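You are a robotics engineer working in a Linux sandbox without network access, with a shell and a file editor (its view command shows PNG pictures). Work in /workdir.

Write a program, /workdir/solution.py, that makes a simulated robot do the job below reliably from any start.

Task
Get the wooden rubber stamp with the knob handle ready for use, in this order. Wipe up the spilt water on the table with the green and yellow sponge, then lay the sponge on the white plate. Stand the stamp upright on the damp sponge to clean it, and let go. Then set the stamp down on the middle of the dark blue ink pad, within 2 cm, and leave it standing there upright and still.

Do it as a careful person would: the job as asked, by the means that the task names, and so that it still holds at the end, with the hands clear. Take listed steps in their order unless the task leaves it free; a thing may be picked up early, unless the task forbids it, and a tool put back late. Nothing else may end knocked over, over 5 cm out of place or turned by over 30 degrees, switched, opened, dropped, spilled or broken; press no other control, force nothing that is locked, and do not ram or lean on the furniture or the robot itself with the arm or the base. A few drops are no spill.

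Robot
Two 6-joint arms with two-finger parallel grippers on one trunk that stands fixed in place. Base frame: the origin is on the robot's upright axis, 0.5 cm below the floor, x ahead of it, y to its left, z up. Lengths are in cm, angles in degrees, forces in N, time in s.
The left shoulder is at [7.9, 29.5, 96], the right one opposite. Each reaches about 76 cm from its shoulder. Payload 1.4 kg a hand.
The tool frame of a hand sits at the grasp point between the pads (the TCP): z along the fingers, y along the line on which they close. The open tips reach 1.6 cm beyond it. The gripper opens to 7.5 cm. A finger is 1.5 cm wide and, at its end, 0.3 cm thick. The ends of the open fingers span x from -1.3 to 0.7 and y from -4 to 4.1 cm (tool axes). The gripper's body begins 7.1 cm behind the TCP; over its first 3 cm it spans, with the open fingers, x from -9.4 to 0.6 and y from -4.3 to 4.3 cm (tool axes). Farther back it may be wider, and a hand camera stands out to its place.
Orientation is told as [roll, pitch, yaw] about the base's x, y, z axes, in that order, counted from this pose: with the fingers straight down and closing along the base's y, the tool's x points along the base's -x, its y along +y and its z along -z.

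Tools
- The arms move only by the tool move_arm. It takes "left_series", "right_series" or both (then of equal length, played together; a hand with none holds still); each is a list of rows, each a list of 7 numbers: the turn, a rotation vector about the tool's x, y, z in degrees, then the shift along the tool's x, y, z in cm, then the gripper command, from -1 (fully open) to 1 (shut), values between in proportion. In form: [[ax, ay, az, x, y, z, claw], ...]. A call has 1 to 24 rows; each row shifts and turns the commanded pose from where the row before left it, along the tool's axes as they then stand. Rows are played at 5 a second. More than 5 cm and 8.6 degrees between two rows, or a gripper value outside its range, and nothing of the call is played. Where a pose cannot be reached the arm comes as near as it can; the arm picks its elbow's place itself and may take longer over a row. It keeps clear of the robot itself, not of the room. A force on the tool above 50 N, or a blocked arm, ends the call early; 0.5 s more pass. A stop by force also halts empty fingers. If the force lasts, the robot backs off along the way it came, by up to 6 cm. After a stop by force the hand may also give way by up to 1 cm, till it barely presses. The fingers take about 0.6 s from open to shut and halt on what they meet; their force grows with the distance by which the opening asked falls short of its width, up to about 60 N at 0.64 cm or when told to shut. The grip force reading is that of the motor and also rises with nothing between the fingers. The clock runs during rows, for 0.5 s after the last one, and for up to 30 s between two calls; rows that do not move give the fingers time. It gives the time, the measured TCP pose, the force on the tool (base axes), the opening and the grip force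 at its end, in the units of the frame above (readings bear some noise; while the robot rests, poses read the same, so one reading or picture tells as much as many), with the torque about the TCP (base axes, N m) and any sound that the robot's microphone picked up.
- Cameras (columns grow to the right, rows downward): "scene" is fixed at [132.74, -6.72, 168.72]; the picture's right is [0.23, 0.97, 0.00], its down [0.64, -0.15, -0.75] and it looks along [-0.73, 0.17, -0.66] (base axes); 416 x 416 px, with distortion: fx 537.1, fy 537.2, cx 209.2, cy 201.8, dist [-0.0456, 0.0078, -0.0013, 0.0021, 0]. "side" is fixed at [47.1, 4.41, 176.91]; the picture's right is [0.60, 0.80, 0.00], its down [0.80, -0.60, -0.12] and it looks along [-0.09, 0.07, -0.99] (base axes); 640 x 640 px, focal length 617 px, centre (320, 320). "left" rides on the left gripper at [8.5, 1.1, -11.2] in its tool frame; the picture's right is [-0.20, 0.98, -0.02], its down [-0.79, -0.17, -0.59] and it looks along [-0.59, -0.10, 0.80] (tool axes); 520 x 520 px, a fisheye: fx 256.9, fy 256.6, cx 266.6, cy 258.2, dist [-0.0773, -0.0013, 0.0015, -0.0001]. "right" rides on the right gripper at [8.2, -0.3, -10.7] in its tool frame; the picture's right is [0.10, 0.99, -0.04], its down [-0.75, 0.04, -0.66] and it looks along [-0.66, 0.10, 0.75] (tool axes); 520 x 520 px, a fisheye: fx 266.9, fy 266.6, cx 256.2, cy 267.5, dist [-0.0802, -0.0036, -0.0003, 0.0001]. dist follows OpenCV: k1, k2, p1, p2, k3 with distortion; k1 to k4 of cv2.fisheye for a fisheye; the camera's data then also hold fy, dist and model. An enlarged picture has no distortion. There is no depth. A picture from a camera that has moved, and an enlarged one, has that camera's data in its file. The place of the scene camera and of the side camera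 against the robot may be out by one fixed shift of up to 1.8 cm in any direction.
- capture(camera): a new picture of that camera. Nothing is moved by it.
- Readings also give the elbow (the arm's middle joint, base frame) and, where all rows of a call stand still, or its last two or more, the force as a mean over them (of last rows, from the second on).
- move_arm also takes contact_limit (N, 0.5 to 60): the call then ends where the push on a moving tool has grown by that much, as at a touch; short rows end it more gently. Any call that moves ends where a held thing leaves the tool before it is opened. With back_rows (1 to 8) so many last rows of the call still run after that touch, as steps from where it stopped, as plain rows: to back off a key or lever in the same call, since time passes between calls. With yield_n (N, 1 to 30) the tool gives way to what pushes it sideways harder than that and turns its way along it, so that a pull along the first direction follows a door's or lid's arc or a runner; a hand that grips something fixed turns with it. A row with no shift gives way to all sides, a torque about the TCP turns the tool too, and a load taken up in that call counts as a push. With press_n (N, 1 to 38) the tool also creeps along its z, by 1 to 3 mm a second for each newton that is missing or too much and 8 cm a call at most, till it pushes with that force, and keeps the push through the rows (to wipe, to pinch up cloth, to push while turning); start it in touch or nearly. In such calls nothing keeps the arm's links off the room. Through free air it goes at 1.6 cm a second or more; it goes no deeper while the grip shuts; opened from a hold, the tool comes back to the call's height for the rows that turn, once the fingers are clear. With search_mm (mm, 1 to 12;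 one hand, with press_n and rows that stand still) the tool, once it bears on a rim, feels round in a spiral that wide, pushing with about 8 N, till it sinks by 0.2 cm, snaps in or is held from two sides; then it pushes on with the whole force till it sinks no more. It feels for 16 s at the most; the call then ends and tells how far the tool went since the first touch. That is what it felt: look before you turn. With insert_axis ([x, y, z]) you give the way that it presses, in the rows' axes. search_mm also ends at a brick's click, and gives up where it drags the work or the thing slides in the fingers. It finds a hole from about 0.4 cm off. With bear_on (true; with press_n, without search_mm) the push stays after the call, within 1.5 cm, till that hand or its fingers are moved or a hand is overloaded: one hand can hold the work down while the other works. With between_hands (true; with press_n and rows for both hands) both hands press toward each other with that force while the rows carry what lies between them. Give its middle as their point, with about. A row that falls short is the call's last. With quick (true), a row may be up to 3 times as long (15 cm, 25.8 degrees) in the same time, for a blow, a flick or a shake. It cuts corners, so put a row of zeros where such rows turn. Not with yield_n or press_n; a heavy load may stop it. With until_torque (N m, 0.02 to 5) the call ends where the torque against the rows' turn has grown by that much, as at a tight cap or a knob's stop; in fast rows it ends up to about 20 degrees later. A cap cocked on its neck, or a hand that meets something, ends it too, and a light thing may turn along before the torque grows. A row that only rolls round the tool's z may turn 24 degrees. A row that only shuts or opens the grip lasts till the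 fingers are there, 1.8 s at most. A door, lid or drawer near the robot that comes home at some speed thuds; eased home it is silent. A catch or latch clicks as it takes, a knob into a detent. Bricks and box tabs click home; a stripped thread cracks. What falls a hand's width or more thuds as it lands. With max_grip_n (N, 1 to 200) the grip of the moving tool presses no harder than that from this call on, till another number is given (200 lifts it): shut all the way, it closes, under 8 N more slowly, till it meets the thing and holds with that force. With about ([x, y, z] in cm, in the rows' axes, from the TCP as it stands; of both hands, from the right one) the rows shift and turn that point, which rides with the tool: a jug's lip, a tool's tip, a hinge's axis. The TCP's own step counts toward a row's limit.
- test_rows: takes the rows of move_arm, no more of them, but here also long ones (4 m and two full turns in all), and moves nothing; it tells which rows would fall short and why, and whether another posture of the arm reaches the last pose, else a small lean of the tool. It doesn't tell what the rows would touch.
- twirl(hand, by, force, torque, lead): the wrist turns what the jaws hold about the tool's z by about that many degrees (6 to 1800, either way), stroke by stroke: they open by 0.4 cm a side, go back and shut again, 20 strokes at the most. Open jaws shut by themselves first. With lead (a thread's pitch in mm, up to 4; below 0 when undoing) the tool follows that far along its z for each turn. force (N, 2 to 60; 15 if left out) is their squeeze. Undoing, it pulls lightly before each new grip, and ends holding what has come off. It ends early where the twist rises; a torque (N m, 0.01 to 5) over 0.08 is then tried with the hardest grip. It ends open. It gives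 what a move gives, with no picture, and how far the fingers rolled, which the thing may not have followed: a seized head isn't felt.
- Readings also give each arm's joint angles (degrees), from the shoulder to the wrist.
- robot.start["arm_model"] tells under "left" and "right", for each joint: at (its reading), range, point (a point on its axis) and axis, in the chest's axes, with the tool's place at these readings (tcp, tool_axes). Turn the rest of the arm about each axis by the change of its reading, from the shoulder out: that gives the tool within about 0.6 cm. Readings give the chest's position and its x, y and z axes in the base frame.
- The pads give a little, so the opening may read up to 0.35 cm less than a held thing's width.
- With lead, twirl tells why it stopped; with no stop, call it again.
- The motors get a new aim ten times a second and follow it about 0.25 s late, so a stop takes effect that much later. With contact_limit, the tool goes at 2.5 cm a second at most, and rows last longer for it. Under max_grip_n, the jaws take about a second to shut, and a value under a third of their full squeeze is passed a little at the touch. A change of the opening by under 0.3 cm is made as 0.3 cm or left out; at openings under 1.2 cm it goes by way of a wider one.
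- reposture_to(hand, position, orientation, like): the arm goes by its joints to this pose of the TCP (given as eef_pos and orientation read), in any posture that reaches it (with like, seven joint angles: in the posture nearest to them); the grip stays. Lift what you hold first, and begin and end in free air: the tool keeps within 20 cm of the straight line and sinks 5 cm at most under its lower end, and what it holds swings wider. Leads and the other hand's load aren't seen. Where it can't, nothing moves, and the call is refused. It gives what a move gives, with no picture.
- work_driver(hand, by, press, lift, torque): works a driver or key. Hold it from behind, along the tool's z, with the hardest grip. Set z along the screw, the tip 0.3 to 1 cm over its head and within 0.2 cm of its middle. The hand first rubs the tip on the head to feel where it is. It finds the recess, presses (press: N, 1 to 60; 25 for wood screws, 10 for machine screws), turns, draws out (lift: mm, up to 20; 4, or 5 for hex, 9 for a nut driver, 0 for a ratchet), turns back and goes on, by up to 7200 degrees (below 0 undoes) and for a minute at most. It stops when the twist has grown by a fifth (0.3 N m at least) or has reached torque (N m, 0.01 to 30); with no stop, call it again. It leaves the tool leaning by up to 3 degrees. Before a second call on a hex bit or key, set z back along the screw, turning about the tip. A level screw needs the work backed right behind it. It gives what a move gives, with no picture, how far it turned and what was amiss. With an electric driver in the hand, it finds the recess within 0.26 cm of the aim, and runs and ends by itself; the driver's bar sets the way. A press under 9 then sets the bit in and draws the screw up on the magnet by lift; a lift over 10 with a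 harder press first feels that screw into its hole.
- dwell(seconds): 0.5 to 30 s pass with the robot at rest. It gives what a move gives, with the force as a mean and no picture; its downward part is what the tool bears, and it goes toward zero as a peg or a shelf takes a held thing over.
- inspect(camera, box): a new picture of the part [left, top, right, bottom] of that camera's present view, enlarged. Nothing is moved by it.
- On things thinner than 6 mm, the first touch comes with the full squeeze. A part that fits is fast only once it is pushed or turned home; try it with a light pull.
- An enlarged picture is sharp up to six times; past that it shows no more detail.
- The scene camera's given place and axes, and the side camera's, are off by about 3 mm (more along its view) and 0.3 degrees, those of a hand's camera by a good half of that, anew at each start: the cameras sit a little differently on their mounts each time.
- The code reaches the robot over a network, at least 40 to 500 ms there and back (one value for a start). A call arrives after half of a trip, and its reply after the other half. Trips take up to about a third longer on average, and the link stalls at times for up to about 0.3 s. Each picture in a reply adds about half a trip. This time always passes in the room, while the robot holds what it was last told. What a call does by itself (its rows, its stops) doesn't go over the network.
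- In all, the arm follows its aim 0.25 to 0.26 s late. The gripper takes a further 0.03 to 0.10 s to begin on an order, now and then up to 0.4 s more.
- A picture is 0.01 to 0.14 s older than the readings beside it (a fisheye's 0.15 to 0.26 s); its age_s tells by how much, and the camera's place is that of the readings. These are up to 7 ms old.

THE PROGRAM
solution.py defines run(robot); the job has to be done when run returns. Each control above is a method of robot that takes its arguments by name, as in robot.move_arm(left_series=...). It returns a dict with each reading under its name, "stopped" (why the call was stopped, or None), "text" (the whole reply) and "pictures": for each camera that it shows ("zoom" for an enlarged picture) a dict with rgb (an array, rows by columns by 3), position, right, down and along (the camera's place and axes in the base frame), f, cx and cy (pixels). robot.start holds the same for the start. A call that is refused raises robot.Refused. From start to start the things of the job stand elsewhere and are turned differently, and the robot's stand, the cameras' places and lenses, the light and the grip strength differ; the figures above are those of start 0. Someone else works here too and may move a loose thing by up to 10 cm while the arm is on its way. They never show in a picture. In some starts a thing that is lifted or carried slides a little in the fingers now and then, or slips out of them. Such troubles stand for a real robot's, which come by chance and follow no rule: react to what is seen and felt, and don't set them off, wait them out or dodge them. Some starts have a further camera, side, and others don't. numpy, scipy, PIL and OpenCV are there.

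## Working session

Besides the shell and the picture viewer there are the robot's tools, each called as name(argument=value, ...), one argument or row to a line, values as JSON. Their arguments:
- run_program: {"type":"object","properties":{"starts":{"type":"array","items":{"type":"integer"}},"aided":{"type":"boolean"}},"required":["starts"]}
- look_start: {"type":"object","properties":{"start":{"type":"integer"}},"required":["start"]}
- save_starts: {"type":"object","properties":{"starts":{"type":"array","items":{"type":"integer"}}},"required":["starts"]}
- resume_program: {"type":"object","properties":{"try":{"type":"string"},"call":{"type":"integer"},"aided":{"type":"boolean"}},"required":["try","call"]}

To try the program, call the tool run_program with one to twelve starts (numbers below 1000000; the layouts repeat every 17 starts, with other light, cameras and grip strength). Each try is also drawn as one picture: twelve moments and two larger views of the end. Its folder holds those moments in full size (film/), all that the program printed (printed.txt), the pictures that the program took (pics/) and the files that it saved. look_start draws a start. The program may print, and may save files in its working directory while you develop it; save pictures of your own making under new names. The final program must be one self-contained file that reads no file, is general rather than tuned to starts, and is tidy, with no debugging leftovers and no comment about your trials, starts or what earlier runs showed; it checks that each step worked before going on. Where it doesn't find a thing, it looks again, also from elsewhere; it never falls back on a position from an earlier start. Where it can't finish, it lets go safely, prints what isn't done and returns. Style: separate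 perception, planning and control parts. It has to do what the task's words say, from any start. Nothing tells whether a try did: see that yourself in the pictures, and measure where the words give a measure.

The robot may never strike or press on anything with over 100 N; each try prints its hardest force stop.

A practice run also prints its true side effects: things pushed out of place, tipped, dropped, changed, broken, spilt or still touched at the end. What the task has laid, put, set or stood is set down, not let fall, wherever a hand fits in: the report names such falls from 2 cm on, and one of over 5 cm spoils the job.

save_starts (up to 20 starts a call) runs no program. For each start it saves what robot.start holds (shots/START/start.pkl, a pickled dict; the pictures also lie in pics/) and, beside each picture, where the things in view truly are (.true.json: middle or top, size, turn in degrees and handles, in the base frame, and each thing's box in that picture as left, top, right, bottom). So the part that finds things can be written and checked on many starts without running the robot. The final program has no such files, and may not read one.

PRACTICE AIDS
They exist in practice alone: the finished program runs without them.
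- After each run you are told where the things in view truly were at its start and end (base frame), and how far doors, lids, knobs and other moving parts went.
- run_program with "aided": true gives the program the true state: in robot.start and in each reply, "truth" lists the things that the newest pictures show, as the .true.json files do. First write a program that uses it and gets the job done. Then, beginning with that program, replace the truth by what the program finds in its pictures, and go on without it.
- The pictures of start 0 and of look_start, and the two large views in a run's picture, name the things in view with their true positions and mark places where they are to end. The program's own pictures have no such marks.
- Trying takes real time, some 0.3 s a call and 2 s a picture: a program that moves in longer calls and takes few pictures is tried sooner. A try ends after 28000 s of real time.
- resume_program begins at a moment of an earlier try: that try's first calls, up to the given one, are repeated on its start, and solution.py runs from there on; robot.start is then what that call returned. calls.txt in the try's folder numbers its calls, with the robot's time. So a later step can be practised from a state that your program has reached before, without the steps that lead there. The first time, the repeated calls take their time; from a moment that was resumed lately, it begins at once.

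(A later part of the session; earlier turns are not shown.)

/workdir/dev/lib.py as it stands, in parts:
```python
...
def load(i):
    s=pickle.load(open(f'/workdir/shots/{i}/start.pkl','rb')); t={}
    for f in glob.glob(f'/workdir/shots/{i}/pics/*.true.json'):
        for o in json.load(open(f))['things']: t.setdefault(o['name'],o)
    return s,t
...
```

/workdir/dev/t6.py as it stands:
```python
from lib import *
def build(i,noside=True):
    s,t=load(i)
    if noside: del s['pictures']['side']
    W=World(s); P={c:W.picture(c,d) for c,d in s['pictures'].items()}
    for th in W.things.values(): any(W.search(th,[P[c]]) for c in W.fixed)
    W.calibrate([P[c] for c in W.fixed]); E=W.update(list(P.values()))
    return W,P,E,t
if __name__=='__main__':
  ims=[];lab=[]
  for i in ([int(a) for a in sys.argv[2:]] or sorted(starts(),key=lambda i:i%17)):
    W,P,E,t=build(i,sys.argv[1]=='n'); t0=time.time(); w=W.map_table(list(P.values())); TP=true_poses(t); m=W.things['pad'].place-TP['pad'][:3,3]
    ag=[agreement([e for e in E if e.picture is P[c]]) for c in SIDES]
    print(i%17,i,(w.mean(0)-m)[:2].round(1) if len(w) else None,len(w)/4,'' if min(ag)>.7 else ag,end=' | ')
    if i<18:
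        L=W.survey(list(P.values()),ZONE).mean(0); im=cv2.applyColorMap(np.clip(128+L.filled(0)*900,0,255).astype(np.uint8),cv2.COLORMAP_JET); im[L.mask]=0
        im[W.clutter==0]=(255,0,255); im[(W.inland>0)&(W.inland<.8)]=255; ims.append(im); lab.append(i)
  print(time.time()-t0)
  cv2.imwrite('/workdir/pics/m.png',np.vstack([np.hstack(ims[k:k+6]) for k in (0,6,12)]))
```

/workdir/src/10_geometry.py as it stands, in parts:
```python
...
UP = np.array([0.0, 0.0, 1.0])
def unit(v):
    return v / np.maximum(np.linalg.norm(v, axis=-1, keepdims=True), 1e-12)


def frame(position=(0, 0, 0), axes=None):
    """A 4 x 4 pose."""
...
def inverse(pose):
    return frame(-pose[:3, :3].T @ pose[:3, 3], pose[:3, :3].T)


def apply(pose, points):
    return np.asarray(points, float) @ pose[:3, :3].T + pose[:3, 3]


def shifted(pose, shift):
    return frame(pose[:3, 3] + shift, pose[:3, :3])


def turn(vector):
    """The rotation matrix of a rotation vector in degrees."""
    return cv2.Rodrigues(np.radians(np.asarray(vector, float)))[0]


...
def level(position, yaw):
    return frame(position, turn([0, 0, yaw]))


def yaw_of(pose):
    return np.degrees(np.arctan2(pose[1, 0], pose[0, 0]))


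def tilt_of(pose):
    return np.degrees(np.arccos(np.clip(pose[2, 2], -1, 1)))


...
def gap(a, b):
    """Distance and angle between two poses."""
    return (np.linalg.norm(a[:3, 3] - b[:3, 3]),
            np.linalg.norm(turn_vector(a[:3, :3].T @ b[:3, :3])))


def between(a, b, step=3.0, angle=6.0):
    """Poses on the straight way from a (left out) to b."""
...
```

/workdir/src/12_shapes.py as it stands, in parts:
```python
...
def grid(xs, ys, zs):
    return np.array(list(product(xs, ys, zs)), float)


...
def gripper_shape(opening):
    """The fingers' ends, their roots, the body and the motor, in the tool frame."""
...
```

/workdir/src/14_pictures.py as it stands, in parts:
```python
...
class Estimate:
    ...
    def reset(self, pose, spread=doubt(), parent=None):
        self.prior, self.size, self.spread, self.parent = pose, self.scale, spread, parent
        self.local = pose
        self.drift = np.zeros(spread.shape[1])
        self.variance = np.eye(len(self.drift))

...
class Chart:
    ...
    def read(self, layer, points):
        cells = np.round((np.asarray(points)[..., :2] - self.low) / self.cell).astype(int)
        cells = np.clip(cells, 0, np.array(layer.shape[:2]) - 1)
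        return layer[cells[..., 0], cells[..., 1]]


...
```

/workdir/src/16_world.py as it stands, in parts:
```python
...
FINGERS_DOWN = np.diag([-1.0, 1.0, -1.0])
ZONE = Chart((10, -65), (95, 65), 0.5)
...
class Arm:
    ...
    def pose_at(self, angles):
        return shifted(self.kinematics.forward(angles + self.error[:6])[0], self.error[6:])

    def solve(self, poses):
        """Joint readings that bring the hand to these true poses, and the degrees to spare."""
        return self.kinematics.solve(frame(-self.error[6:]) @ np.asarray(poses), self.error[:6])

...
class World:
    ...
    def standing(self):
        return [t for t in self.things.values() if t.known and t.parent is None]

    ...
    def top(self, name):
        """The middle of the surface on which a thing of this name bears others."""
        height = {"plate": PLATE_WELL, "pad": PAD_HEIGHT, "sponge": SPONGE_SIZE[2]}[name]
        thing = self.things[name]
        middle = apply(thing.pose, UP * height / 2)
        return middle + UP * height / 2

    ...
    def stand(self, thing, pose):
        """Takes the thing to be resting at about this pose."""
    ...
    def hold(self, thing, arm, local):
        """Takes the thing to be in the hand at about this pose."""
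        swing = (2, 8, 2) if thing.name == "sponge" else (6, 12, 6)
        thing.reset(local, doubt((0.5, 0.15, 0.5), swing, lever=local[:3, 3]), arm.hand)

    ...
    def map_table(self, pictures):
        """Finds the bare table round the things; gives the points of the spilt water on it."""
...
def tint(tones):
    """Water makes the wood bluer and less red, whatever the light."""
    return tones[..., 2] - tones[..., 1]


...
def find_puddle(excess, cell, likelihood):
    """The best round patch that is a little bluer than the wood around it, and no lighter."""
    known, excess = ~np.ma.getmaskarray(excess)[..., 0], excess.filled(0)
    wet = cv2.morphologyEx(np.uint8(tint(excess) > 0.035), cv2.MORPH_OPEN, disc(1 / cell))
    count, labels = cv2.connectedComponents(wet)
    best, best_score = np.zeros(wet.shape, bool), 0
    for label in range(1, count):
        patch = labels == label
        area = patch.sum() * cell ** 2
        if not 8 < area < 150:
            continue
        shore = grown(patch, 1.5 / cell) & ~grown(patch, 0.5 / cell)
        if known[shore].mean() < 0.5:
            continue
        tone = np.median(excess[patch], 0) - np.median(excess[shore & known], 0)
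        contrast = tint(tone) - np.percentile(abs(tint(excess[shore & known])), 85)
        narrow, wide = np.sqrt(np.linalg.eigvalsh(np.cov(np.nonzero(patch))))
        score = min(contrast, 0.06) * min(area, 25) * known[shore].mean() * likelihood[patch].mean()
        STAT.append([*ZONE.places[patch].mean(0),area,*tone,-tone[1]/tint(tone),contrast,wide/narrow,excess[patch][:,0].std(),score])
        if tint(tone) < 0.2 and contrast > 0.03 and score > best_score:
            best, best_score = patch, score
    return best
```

```bash
cd /workdir; python3 - <<'EOF'
p='src/16_world.py'; s=open(p).read()
a=s.index("        score = min(contrast, 0.06)"); b=s.index("            best, best_score = patch, score")
s=s[:a]+'''        unevenness = np.ptp(np.percentile(excess[patch][:, 0], [10, 90]))
        score = (min(contrast, 0.06) * min(area, 25) * known[shore].mean()
                 * likelihood[patch].mean() * np.exp(-(unevenness / 0.3) ** 4))
        if tint(tone) < 0.2 and -0.4 < tone[0] < 0.2 and wide < 2.5 * narrow and score > best_score:
'''+s[b:]
s=s.replace("np.zeros(wet.shape, bool), 0\n","np.zeros(wet.shape, bool), 0.15\n").replace('''The best round patch that is a little bluer than the wood around it, and no lighter.''','''The best even, roundish patch that is a little bluer than the wood all round it.''')
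open(p,'w').write(s)
EOF
cat > src/30_planning.py <<'EOF'
# ----------------------------------------------------------------------------
# Planning
# ----------------------------------------------------------------------------

OPEN = 7.5
HOVER = 2.5  # how high a held thing is carried over what lies below it
TIP_GAP = 0.8  # how far the fingertips stay above the sponge's underside
KNOB_IN_HAND = np.array([-0.6, 0.0, -0.3])
RELAY_COST = 7.0
YAWS = np.arange(-180, 180, 10)


class Trouble(Exception):
    """A step can't be done."""


def skin(points, spacing):
    """Points spread over the convex body with these corners."""
    hull = ConvexHull(points)
    shares = np.array([(a, b, 12 - a - b) for a in range(13) for b in range(13 - a)]) / 12
    spread = np.vstack([points, *(shares @ hull.points[hull.simplices])])
    return spread[np.unique(np.floor(spread / spacing), axis=0, return_index=True)[1]]


def hand_skin(arm, opening):
    solids = gripper_shape(round(opening, 1))
    return np.vstack([skin(solid.points, 2 if index < 2 else 4.5)
                      for index, solid in enumerate(solids)]
                     + [arm.housing, grid((1, 4), [0], [-12])])


def box_distance(points, low, high):
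    beyond = np.maximum(low - points, points - high)
    return np.linalg.norm(np.maximum(beyond, 0), axis=-1) + np.minimum(beyond.max(-1), 0)


def line_distance(points, a, b):
    share = np.clip((points - a) @ (b - a) / np.sum((b - a) ** 2), 0, 1)
    return np.linalg.norm(points - a - share[..., None] * (b - a), axis=-1)


def carried(poses, points):
    """The points as each of the poses carries them."""
    poses = np.asarray(poses)
    return points @ poses[:, :3, :3].transpose(0, 2, 1) + poses[:, None, :3, 3]


def tool_axes(yaw, tilt):
    """Fingers that lean from straight down by tilt, toward the direction yaw."""
    return turn([0, 0, yaw]) @ turn([0, -tilt, 0]) @ FINGERS_DOWN


def resting(thing, point, yaw):
    """The pose in which the thing stands properly on that point."""
    if thing.name == "sponge" and tilt_of(thing.pose) > 90:
        return level(point + UP * SPONGE_SIZE[2], yaw) @ frame(axes=turn([180, 0, 0]))
    return level(point, yaw)


def backed_off(pose, distance):
    """The pose from which the open hand comes in, and to which it withdraws."""
    return shifted(pose, distance * unit(UP - 0.6 * pose[:3, 2]))


def grasps(thing):
    """Tool poses that take hold of the thing, and how little each is liked."""
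    pose, options = thing.pose, []
    tips = grid((-1.3, 0.7), [0], [1.6])
    if thing.name == "sponge":
        middle = apply(pose, UP * SPONGE_SIZE[2] / 2)
        for yaw, tilt in product(yaw_of(pose) + np.array([0, 180]), (-12, 0, 10, 20, 28, 35, 40, 45)):
            axes = tool_axes(yaw, tilt)
            height = TIP_GAP - SPONGE_SIZE[2] / 2 - (tips @ axes[2]).min()
            options.append((frame(middle + height * UP, axes), ((tilt - 8) / 25) ** 2))
    else:
        knob, axis = apply(pose, UP * KNOB_HEIGHT), pose[:3, 2]
        if tilt_of(pose) < 25:
            choices = product(YAWS, (0, 10, 20, 30, 38, 45, 50, 55, 60))
        else:
            heading = np.degrees(np.arctan2(axis[1], axis[0]))
            choices = product((heading, heading + 180), range(-45, 46, 5))
        for yaw, tilt in choices:
            axes = tool_axes(yaw, tilt)
            place = knob - axes @ KNOB_IN_HAND
            place[2] = max(place[2], apply(pose, thing.points)[:, 2].min() + 0.3
                           - (tips @ axes[2]).min())
            slant = np.degrees(np.arccos(-axes[:, 2] @ axis))
            options.append((frame(place, axes), ((slant - 15) / 30) ** 2))
    poses, dislike = zip(*options)
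    return np.array(poses), np.array(dislike)


class Planner:
    """Chooses poses and paths for one arm in the world as it now stands."""

    def __init__(self, world, arm):
        self.world, self.arm = world, arm
        self.other = next(other for other in world.arms.values() if other is not arm)
        self.open_hand = hand_skin(arm, OPEN)

    def room(self, points, ignore=()):
        """The points' distance from the things, the shelf and the other arm."""
        distances = [box_distance(points - self.arm.error[6:], *SHELF) - 0.7]
        for thing in self.world.standing():
            if thing.name in ignore:
                continue
            local = apply(inverse(thing.pose), points)
            if thing.name == "plate":
                radial = np.stack([np.hypot(local[..., 0], local[..., 1]), local[..., 2]], -1)
                distances.append(box_distance(radial, -9, [PLATE_RADIUS * thing.scale, PLATE_HEIGHT]))
            else:
                distances += [box_distance(local, part.points.min(0), part.points.max(0))
                              for part in thing.parts]
        spine, hand = self.other.spine(self.other.angles), self.other.hand.pose
        distances += [line_distance(points, a, b) - 6.5 for a, b in zip(spine, spine[1:])]
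        distances.append(box_distance(apply(inverse(hand), points), (-10, -7.5, -14), (11, 7.5, 2)) - 1)
        return np.min(distances, 0)

    def strain(self, poses):
        """How awkward the poses are for the joints; infinite out of reach."""
        angles, spare = self.arm.solve(poses)
        spare = np.minimum(spare, self.arm.solve(frame(HOVER * UP) @ poses)[1] + 1.5)
        cost = ((np.maximum(14 - spare, 0) / 6) ** 2 + ((angles[:, 4] - 90) / 35) ** 2
                + (angles[:, 5] / 90) ** 2)
        return np.where(spare > 3, cost, np.inf)

    def crowding(self, poses, points, ignore):
        """How near the poses bring these points to anything; infinite where they touch."""
        points = carried(poses, points)
        room = self.room(points, ignore).min(1)
        low = points[..., 2] < self.world.table + 4
        clutter = np.where(low, ZONE.read(self.world.clutter, points), 9).min(1)
        return np.where(room > 0.4, np.maximum(2.5 - room, 0) ** 2 + np.maximum(1.5 - clutter, 0),
                        np.inf)

    def cost(self, poses, ignore):
        """The cost of working with the hand in each of the poses."""
        poses = np.asarray(poses)
        distinct, back = np.unique(poses.reshape(-1, 16).round(4) + 0.0, axis=0, return_inverse=True)
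        distinct = distinct.reshape(-1, 4, 4)
        cost = self.strain(distinct)
        body = self.open_hand[self.open_hand[:, 2] < -3]
        height = carried(distinct, body)[..., 2].min(1) - self.world.table
        cost += np.where(height > 0.8, np.maximum(2.5 - height, 0) ** 2, np.inf)
        fine = np.isfinite(cost)
        if fine.any():
            cost[fine] += self.crowding(distinct[fine], self.open_hand, ignore)
        return cost[back.ravel()].reshape(poses.shape[:-2])

    def places(self, thing, grips, point, support):
        """For each grip: the cost of setting the thing down on the point, and the best yaw."""
        goal = resting(thing, point, 0)
        facing = np.array([yaw_of(goal @ grip @ frame(axes=turn([0, 0, 90]))) for grip in grips])
        yaws = YAWS - facing[:, None]
        poses = [[resting(thing, point, yaw) @ grip for yaw in row] for grip, row in zip(grips, yaws)]
        cost = self.cost(poses, (thing.name, support))
        return cost.min(1), yaws[np.arange(len(grips)), cost.argmin(1)]

    def free_spot(self, thing, near=None):
        """A free place on the table: near that point, or handy for both arms."""
        points = ZONE.points(self.world.table)[::4, ::4].reshape(-1, 3)
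        radius = np.linalg.norm(thing.points[:, :2], axis=1).max()
        room = np.minimum(self.room(points, [thing.name]), ZONE.read(self.world.clutter, points))
        reach = [np.linalg.norm((points - arm.kinematics.base)[:, :2], axis=1)
                 for arm in (self.arm, self.other)]
        cost = (np.maximum(radius + 5 - room, 0) ** 2 + ZONE.read(self.world.outside, points)
                + np.maximum(SHELF[1, 0] + 15 - points[:, 0], 0))
        if near is None:
            cost += sum(((r - 42) / 6) ** 2 for r in reach)
        else:
            cost += 0.5 * np.linalg.norm((points - near)[:, :2], axis=1)
        return points[cost.argmin()]

    def strokes(self, sponge, grip, water):
        """The best way to wipe: its cost, and the sponge's poses at the two ends of the stroke."""
        options = []
        for yaw, way in product(YAWS[::2], (0, 1)):
            axes = turn([0, 0, yaw])
            low, high = (water @ axes).min(0), (water @ axes).max(0)
            middle, half = axes @ (low + high) / 2, (high - low) / 2
            missed = max(half[1 - way] + 1 - SPONGE_SIZE[1 - way] / 2, 0)
            for before, after in ((1.5, 1.5), (3, -1), (-1, 3), (-1, -1)):
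                ends = [resting(sponge, middle + reach * axes[:, way], yaw)
                        for reach in (-half[way] - before, half[way] + after)]
                options.append((ends, 3 * missed + 0.4 * (3 - before - after)))
        ends, cost = map(np.array, zip(*options))
        cost = cost + self.cost(ends @ grip, ["sponge"]).max(1)
        fine = np.isfinite(cost)
        if fine.any():
            rim = skin(sponge.points, 2.5)
            cost[fine] += self.crowding(ends[fine].reshape(-1, 4, 4), rim, ["sponge"]).reshape(-1, 2).max(1)
        return cost.min(), ends[cost.argmin()]

    def grasp(self, thing, support, water=None):
        """The cost and tool pose of the best grasp for all that is to be done with the thing."""
        poses, cost = grasps(thing)
        cost = cost + self.cost(poses, [thing.name]) + 0.3 * self.cost(
            [backed_off(pose, 4) for pose in poses], [thing.name])
        poses, cost = poses[np.isfinite(cost)], cost[np.isfinite(cost)]
        if not len(poses):
            return np.inf, None
        grips = inverse(thing.pose) @ poses
        direct = self.places(thing, grips, self.world.top(support), support)[0]
        spot = self.free_spot(thing)
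        relay = RELAY_COST + self.places(thing, grips, spot, None)[0]
        onward = np.minimum(direct, relay)
        if water is not None:
            onward += [self.strokes(thing, grip, water)[0] for grip in grips]
            onward = np.minimum(onward, relay + 3 * RELAY_COST)
        return (cost + onward).min(), poses[(cost + onward).argmin()]

    def route(self, goal, load=None):
        """True poses that lead to the goal, round or over whatever stands in the way."""
        arm, start = self.arm, self.arm.hand.pose
        points, floor = hand_skin(arm, arm.opening), STAMP_HEIGHT + 1
        if load:
            points, floor = np.vstack([points, apply(load.local, skin(load.points, 2))]), HOVER
        change = arm.solve([goal])[0][0] - arm.angles
        way = goal[:3, 3] - start[:3, 3]
        count = int(max(np.linalg.norm(way) / 1.5, abs(change).max() / 4)) + 2
        shares = np.linspace(0, 1, count)[:, None]
        swept = np.array([arm.pose_at(arm.angles + share * change) for share in shares])
        straight = start[:3, 3] + shares * way
        aside = np.sin(np.pi * shares) * unit(np.cross(UP, way))
        best, best_cost = None, np.inf
        for places in [swept[:, :3, 3]] + [straight + k * aside for k in (0, 5, -5, 10, -10, 16, -16)]:
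            path = swept.copy()
            path[:, :3, 3] = places
            lifts = self.lifts(path, points, floor)
            if lifts is None:
                continue
            path[:, 2, 3] += lifts
            path = np.array(between(start, path[0], 1)[:-1] + list(path) + between(path[-1], goal, 1))
            spare = arm.solve(path)[1]
            if spare.min() < min(0.5, spare[0] - 0.5):
                continue
            cost = (np.linalg.norm(np.diff(path[:, :3, 3], axis=0), axis=1).sum()
                    + (4 if load else 1) * lifts.max() + max(8 - spare.min(), 0))
            if load:
                cost += 0.5 * np.maximum(4 - ZONE.read(self.world.clutter, places), 0).sum()
            if cost < best_cost:
                best, best_cost = path, cost
        if best is None:
            raise Trouble(f"the {arm.side} hand has no clear path")
        return best

    def lifts(self, path, points, floor):
        """How far each pose of the path has to be raised to be clear, smoothed along it."""
        points = carried(path, points)
        height = points[..., 2].min(1) - self.world.table
        room = self.room(points).min(1)
        steps = np.arange(len(path))

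        def demand(values, wanted):
            """What is wanted, less what the path's own ends lack of it."""
            return np.minimum(wanted, np.minimum(values[0] + 0.7 * steps, values[-1] + 0.7 * steps[::-1]))

        lifts, needed = np.maximum(demand(height, floor) - height, 0), demand(room, 2.0) - 0.01
        for _ in range(30):
            tight = self.room(points + lifts[:, None, None] * UP).min(1) < needed
            if not tight.any():
                return np.max(lifts - 1.0 * abs(steps - steps[:, None]), 1)
            lifts = lifts + 0.7 * tight
        return None

    def lookout(self, heading=0, reach=19):
        """A pose high up from which the hand camera sees the table; by default the resting one."""
        inward = -np.sign(self.arm.kinematics.base[1])
        place = self.arm.kinematics.base + self.arm.error[6:] + turn([0, 0, inward * heading]) @ [reach, 0, 9]
        return frame(place, tool_axes(inward * (heading + 15), 22))


EOF
cat > dev/t8.py <<'EOF'
from t6 import *
def desc(arm,T):
    q,sp=arm.solve([T]); return 'tilt %.0f q5 %.0f q6 %.0f sp %.0f'%(180-tilt_of(T),q[0,4],q[0,5],sp[0])
def setq(arm,T): arm.angles=arm.solve([T])[0][0]; arm.hand.reset(arm.pose_at(arm.angles))
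for i in ([int(a) for a in sys.argv[1:]] or range(17)):
    W,P,E,t=build(i,False); w=W.map_table(list(P.values())); PL={s:Planner(W,a) for s,a in W.arms.items()}
    for p in PL.values(): p.route(p.lookout()); setq(p.arm,p.lookout())
    print('--',i)
    for name,sup,wat in (('sponge','plate',w),('stamp','sponge',None),('stamp','pad',None)):
      for rep in range(3):
        th=W.things[name]; t0=time.time(); o={s:p.grasp(th,sup,wat) for s,p in PL.items()}; s=min(o,key=lambda s:o[s][0]); p=PL[s]; G=inverse(th.pose)@o[s][1]; t1=time.time()-t0
        p.route(backed_off(o[s][1],5))
        c,y=p.places(th,[G],W.top(sup),sup); pt=W.top(sup); spot=p.free_spot(th); c2,y2=p.places(th,[G],spot,None); relay=c[0]>c2[0]+RELAY_COST
        if relay: y=y2; pt=spot
        ws=''
        if wat is not None: wc,e=p.strokes(th,G,wat); ws='wipe %.1f len %.0f'%(wc,gap(*e)[0]); wat=None
        goal=resting(th,pt,y[0]); setq(p.arm,shifted(o[s][1],UP*HOVER)); W.hold(th,p.arm,inverse(G)); r=p.route(shifted(goal@G,UP*HOVER),th)
        print(' ',name,sup,s,'%.1f %.1f'%(o['left'][0],o['right'][0]),desc(p.arm,o[s][1]),ws,'RELAY %s'%spot if relay else '','->',desc(p.arm,goal@G),'top %.0f'%((r@inverse(G))[:,2,3].max()-W.table),'t %.1f'%t1)
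        W.stand(th,goal); setq(p.arm,backed_off(goal@G,5)); p.route(p.lookout()); setq(p.arm,p.lookout())
        if not relay: break
EOF
cd dev; python3 t8.py
```

```text
-- 0
  sponge plate left 8.0 10.8 tilt 10 q5 89 q6 -1 sp 16 wipe 1.0 len 10 RELAY [38.    1.   75.97] -> tilt 10 q5 89 q6 -1 sp 26 top 3 t 0.4
  sponge plate left 4.3 8.2 tilt 45 q5 91 q6 -2 sp 46   -> tilt 45 q5 84 q6 -9 sp 6 top 8 t 0.1
  stamp sponge left 1.7 4.1 tilt 50 q5 95 q6 2 sp 42   -> tilt 50 q5 92 q6 -1 sp 11 top 6 t 0.3
  stamp pad left 1.8 12.7 tilt 50 q5 92 q6 -1 sp 11   -> tilt 50 q5 91 q6 -2 sp 40 top 6 t 0.1
-- 1
  sponge plate right 7.3 2.8 tilt 35 q5 118 q6 62 sp 37 wipe 0.2 len 8  -> tilt 35 q5 87 q6 0 sp 29 top 5 t 0.4
  stamp sponge right 7.0 1.8 tilt 55 q5 93 q6 4 sp 13   -> tilt 55 q5 87 q6 0 sp 40 top 6 t 0.2
  stamp pad right inf 7.2 tilt 20 q5 86 q6 0 sp 13  RELAY [36.   -1.   74.92] -> tilt 20 q5 87 q6 2 sp 35 top 6 t 0.1
  stamp pad left 0.7 7.0 tilt 38 q5 87 q6 -4 sp 43   -> tilt 38 q5 88 q6 -3 sp 12 top 4 t 0.4
-- 2
  sponge plate right 7.1 3.3 tilt 28 q5 58 q6 -90 sp 28 wipe 0.3 len 8  -> tilt 28 q5 87 q6 5 sp 20 top 5 t 0.4
  stamp sponge left 7.0 inf tilt 20 q5 91 q6 4 sp 21  RELAY [36.    1.   75.89] -> tilt 20 q5 88 q6 -2 sp 35 top 3 t 0.2
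  stamp sponge right 7.0 0.3 tilt 30 q5 89 q6 9 sp 39   -> tilt 30 q5 87 q6 5 sp 20 top 6 t 0.4
  stamp pad right inf 7.3 tilt 30 q5 87 q6 5 sp 20  RELAY [36.    1.   75.89] -> tilt 30 q5 89 q6 9 sp 39 top 6 t 0.1
  stamp pad left 2.2 7.1 tilt 55 q5 95 q6 7 sp 33   -> tilt 55 q5 87 q6 2 sp 10 top 4 t 0.4
-- 3
  sponge plate right 7.1 2.4 tilt 28 q5 117 q6 78 sp 29 wipe 0.0 len 8  -> tilt 28 q5 88 q6 -2 sp 21 top 5 t 0.5
  stamp sponge left 2.3 inf tilt 60 q5 95 q6 2 sp 34   -> tilt 60 q5 93 q6 1 sp 14 top 6 t 0.2
  stamp pad left 2.3 3.2 tilt 60 q5 93 q6 1 sp 14   -> tilt 60 q5 91 q6 -0 sp 31 top 6 t 0.1
-- 4
  sponge plate left 7.1 inf tilt 10 q5 93 q6 -9 sp 27 wipe 0.0 len 10 RELAY [40.    7.   74.89] -> tilt 10 q5 94 q6 -3 sp 28 top 3 t 0.2
  sponge plate right 7.0 2.8 tilt 28 q5 115 q6 89 sp 13   -> tilt 28 q5 90 q6 1 sp 15 top 5 t 0.1
  stamp sponge left 7.1 inf tilt 20 q5 91 q6 -9 sp 20  RELAY [40.    7.   74.89] -> tilt 20 q5 93 q6 -3 sp 35 top 3 t 0.2
  stamp sponge right 7.0 0.3 tilt 30 q5 92 q6 4 sp 30   -> tilt 30 q5 90 q6 1 sp 15 top 6 t 0.4
  stamp pad right inf 2.9 tilt 60 q5 93 q6 -0 sp 37   -> tilt 60 q5 86 q6 -4 sp 9 top 6 t 0.1
-- 5
  sponge plate right 8.1 1.5 tilt 35 q5 88 q6 -2 sp 43 wipe 0.3 len 9  -> tilt 35 q5 88 q6 -2 sp 21 top 4 t 0.5
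  stamp sponge left 2.3 inf tilt 60 q5 94 q6 -0 sp 45   -> tilt 60 q5 89 q6 -3 sp 13 top 6 t 0.2
  stamp pad left 2.3 7.3 tilt 60 q5 89 q6 -3 sp 13   -> tilt 60 q5 92 q6 -1 sp 42 top 6 t 0.1
-- 6
  sponge plate right 7.3 6.5 tilt 12 q5 100 q6 -75 sp 17 wipe 4.7 len 6  -> tilt 12 q5 97 q6 -42 sp 14 top 4 t 0.6
  stamp sponge right 2.4 1.5 tilt 50 q5 90 q6 4 sp 12   -> tilt 50 q5 86 q6 1 sp 42 top 7 t 0.2
  stamp pad right 2.4 1.0 tilt 45 q5 86 q6 0 sp 47   -> tilt 45 q5 87 q6 1 sp 17 top 7 t 0.2
-- 7
  sponge plate right 10.4 4.0 tilt 28 q5 67 q6 -52 sp 47 wipe 2.4 len 8  -> tilt 28 q5 91 q6 1 sp 41 top 4 t 0.4
  stamp sponge right 1.7 0.0 tilt 10 q5 89 q6 -3 sp 20   -> tilt 10 q5 90 q6 1 sp 27 top 6 t 0.3
  stamp pad left 1.4 1.7 tilt 50 q5 93 q6 4 sp 14   -> tilt 50 q5 88 q6 -1 sp 45 top 6 t 0.2
-- 8
  sponge plate right 3.7 2.3 tilt 28 q5 66 q6 -62 sp 37 wipe 0.4 len 8  -> tilt 28 q5 92 q6 -2 sp 37 top 4 t 0.4
  stamp sponge left 1.0 3.8 tilt 45 q5 88 q6 -4 sp 45   -> tilt 45 q5 88 q6 -4 sp 17 top 6 t 0.2
  stamp pad right 1.0 1.0 tilt 45 q5 92 q6 -2 sp 45   -> tilt 45 q5 87 q6 -7 sp 15 top 7 t 0.3
-- 9
  sponge plate right 7.1 4.3 tilt 28 q5 117 q6 93 sp 10 wipe 0.4 len 9  -> tilt 28 q5 89 q6 1 sp 20 top 5 t 0.3
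  stamp sponge right 7.0 2.3 tilt 60 q5 91 q6 3 sp 14   -> tilt 60 q5 89 q6 2 sp 40 top 6 t 0.2
  stamp pad right inf 3.3 tilt 60 q5 89 q6 2 sp 40   -> tilt 60 q5 94 q6 4 sp 8 top 6 t 0.1
-- 10
  sponge plate right 8.6 1.9 tilt 28 q5 96 q6 10 sp 30 wipe 1.1 len 8  -> tilt 28 q5 88 q6 -5 sp 35 top 4 t 0.4
  stamp sponge right 1.8 0.7 tilt 38 q5 93 q6 4 sp 12   -> tilt 38 q5 94 q6 4 sp 40 top 6 t 0.3
  stamp pad left 1.8 3.6 tilt 55 q5 90 q6 -1 sp 14   -> tilt 55 q5 86 q6 -4 sp 38 top 6 t 0.2
-- 11
  sponge plate left 7.3 9.5 tilt 0 q5 89 q6 -12 sp 21 wipe 0.1 len 10 RELAY [36.   1.  75.9] -> tilt 0 q5 89 q6 -0 sp 19 top 3 t 0.4
  sponge plate right 7.0 1.6 tilt 20 q5 106 q6 84 sp 26   -> tilt 20 q5 87 q6 -1 sp 16 top 5 t 0.1
  stamp sponge right 4.4 0.7 tilt 38 q5 91 q6 4 sp 12   -> tilt 38 q5 87 q6 -1 sp 30 top 6 t 0.3
  stamp pad right 4.7 0.6 tilt 38 q5 87 q6 -1 sp 30   -> tilt 38 q5 92 q6 5 sp 15 top 6 t 0.1
-- 12
  sponge plate right 8.7 1.7 tilt 35 q5 90 q6 -1 sp 41 wipe 0.5 len 8  -> tilt 35 q5 90 q6 -0 sp 22 top 4 t 0.5
  stamp sponge left 2.1 2.9 tilt 55 q5 95 q6 2 sp 22   -> tilt 55 q5 90 q6 -2 sp 11 top 6 t 0.2
  stamp pad left 2.1 7.3 tilt 55 q5 90 q6 -2 sp 11   -> tilt 55 q5 91 q6 -1 sp 43 top 6 t 0.1
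-- 13
  sponge plate right 7.2 4.2 tilt 40 q5 124 q6 60 sp 32 wipe 0.2 len 9  -> tilt 40 q5 87 q6 -2 sp 10 top 5 t 0.3
  stamp sponge right 7.0 4.1 tilt 60 q5 86 q6 -1 sp 6   -> tilt 60 q5 86 q6 -1 sp 25 top 6 t 0.2
  stamp pad right inf 1.4 tilt 50 q5 86 q6 -2 sp 18   -> tilt 50 q5 94 q6 5 sp 15 top 6 t 0.1
-- 14
  sponge plate right 8.4 1.6 tilt 28 q5 80 q6 -26 sp 30 wipe 0.7 len 8  -> tilt 28 q5 89 q6 -7 sp 28 top 4 t 0.4
  stamp sponge right 1.8 0.6 tilt 38 q5 91 q6 -4 sp 18   -> tilt 38 q5 88 q6 -7 sp 33 top 6 t 0.3
  stamp pad left 1.8 2.1 tilt 55 q5 86 q6 -1 sp 14   -> tilt 55 q5 87 q6 -0 sp 44 top 6 t 0.2
-- 15
  sponge plate left 4.2 inf tilt 35 q5 98 q6 12 sp 26 wipe 0.1 len 8  -> tilt 35 q5 57 q6 -103 sp 15 top 6 t 0.1
  stamp sponge right inf 5.3 tilt 55 q5 89 q6 -2 sp 10   -> tilt 55 q5 37 q6 -71 sp 31 top 6 t 0.1
  stamp pad right 2.9 0.0 tilt 10 q5 91 q6 3 sp 45   -> tilt 10 q5 90 q6 -4 sp 24 top 6 t 0.3
-- 16
  sponge plate right 4.5 1.2 tilt 28 q5 98 q6 15 sp 26 wipe 0.4 len 7  -> tilt 28 q5 90 q6 -0 sp 27 top 4 t 0.4
  stamp sponge left 0.9 inf tilt 38 q5 88 q6 -6 sp 41   -> tilt 38 q5 93 q6 -1 sp 11 top 6 t 0.2
  stamp pad left 1.0 7.0 tilt 45 q5 93 q6 -1 sp 18   -> tilt 45 q5 94 q6 -0 sp 24 top 6 t 0.2
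```

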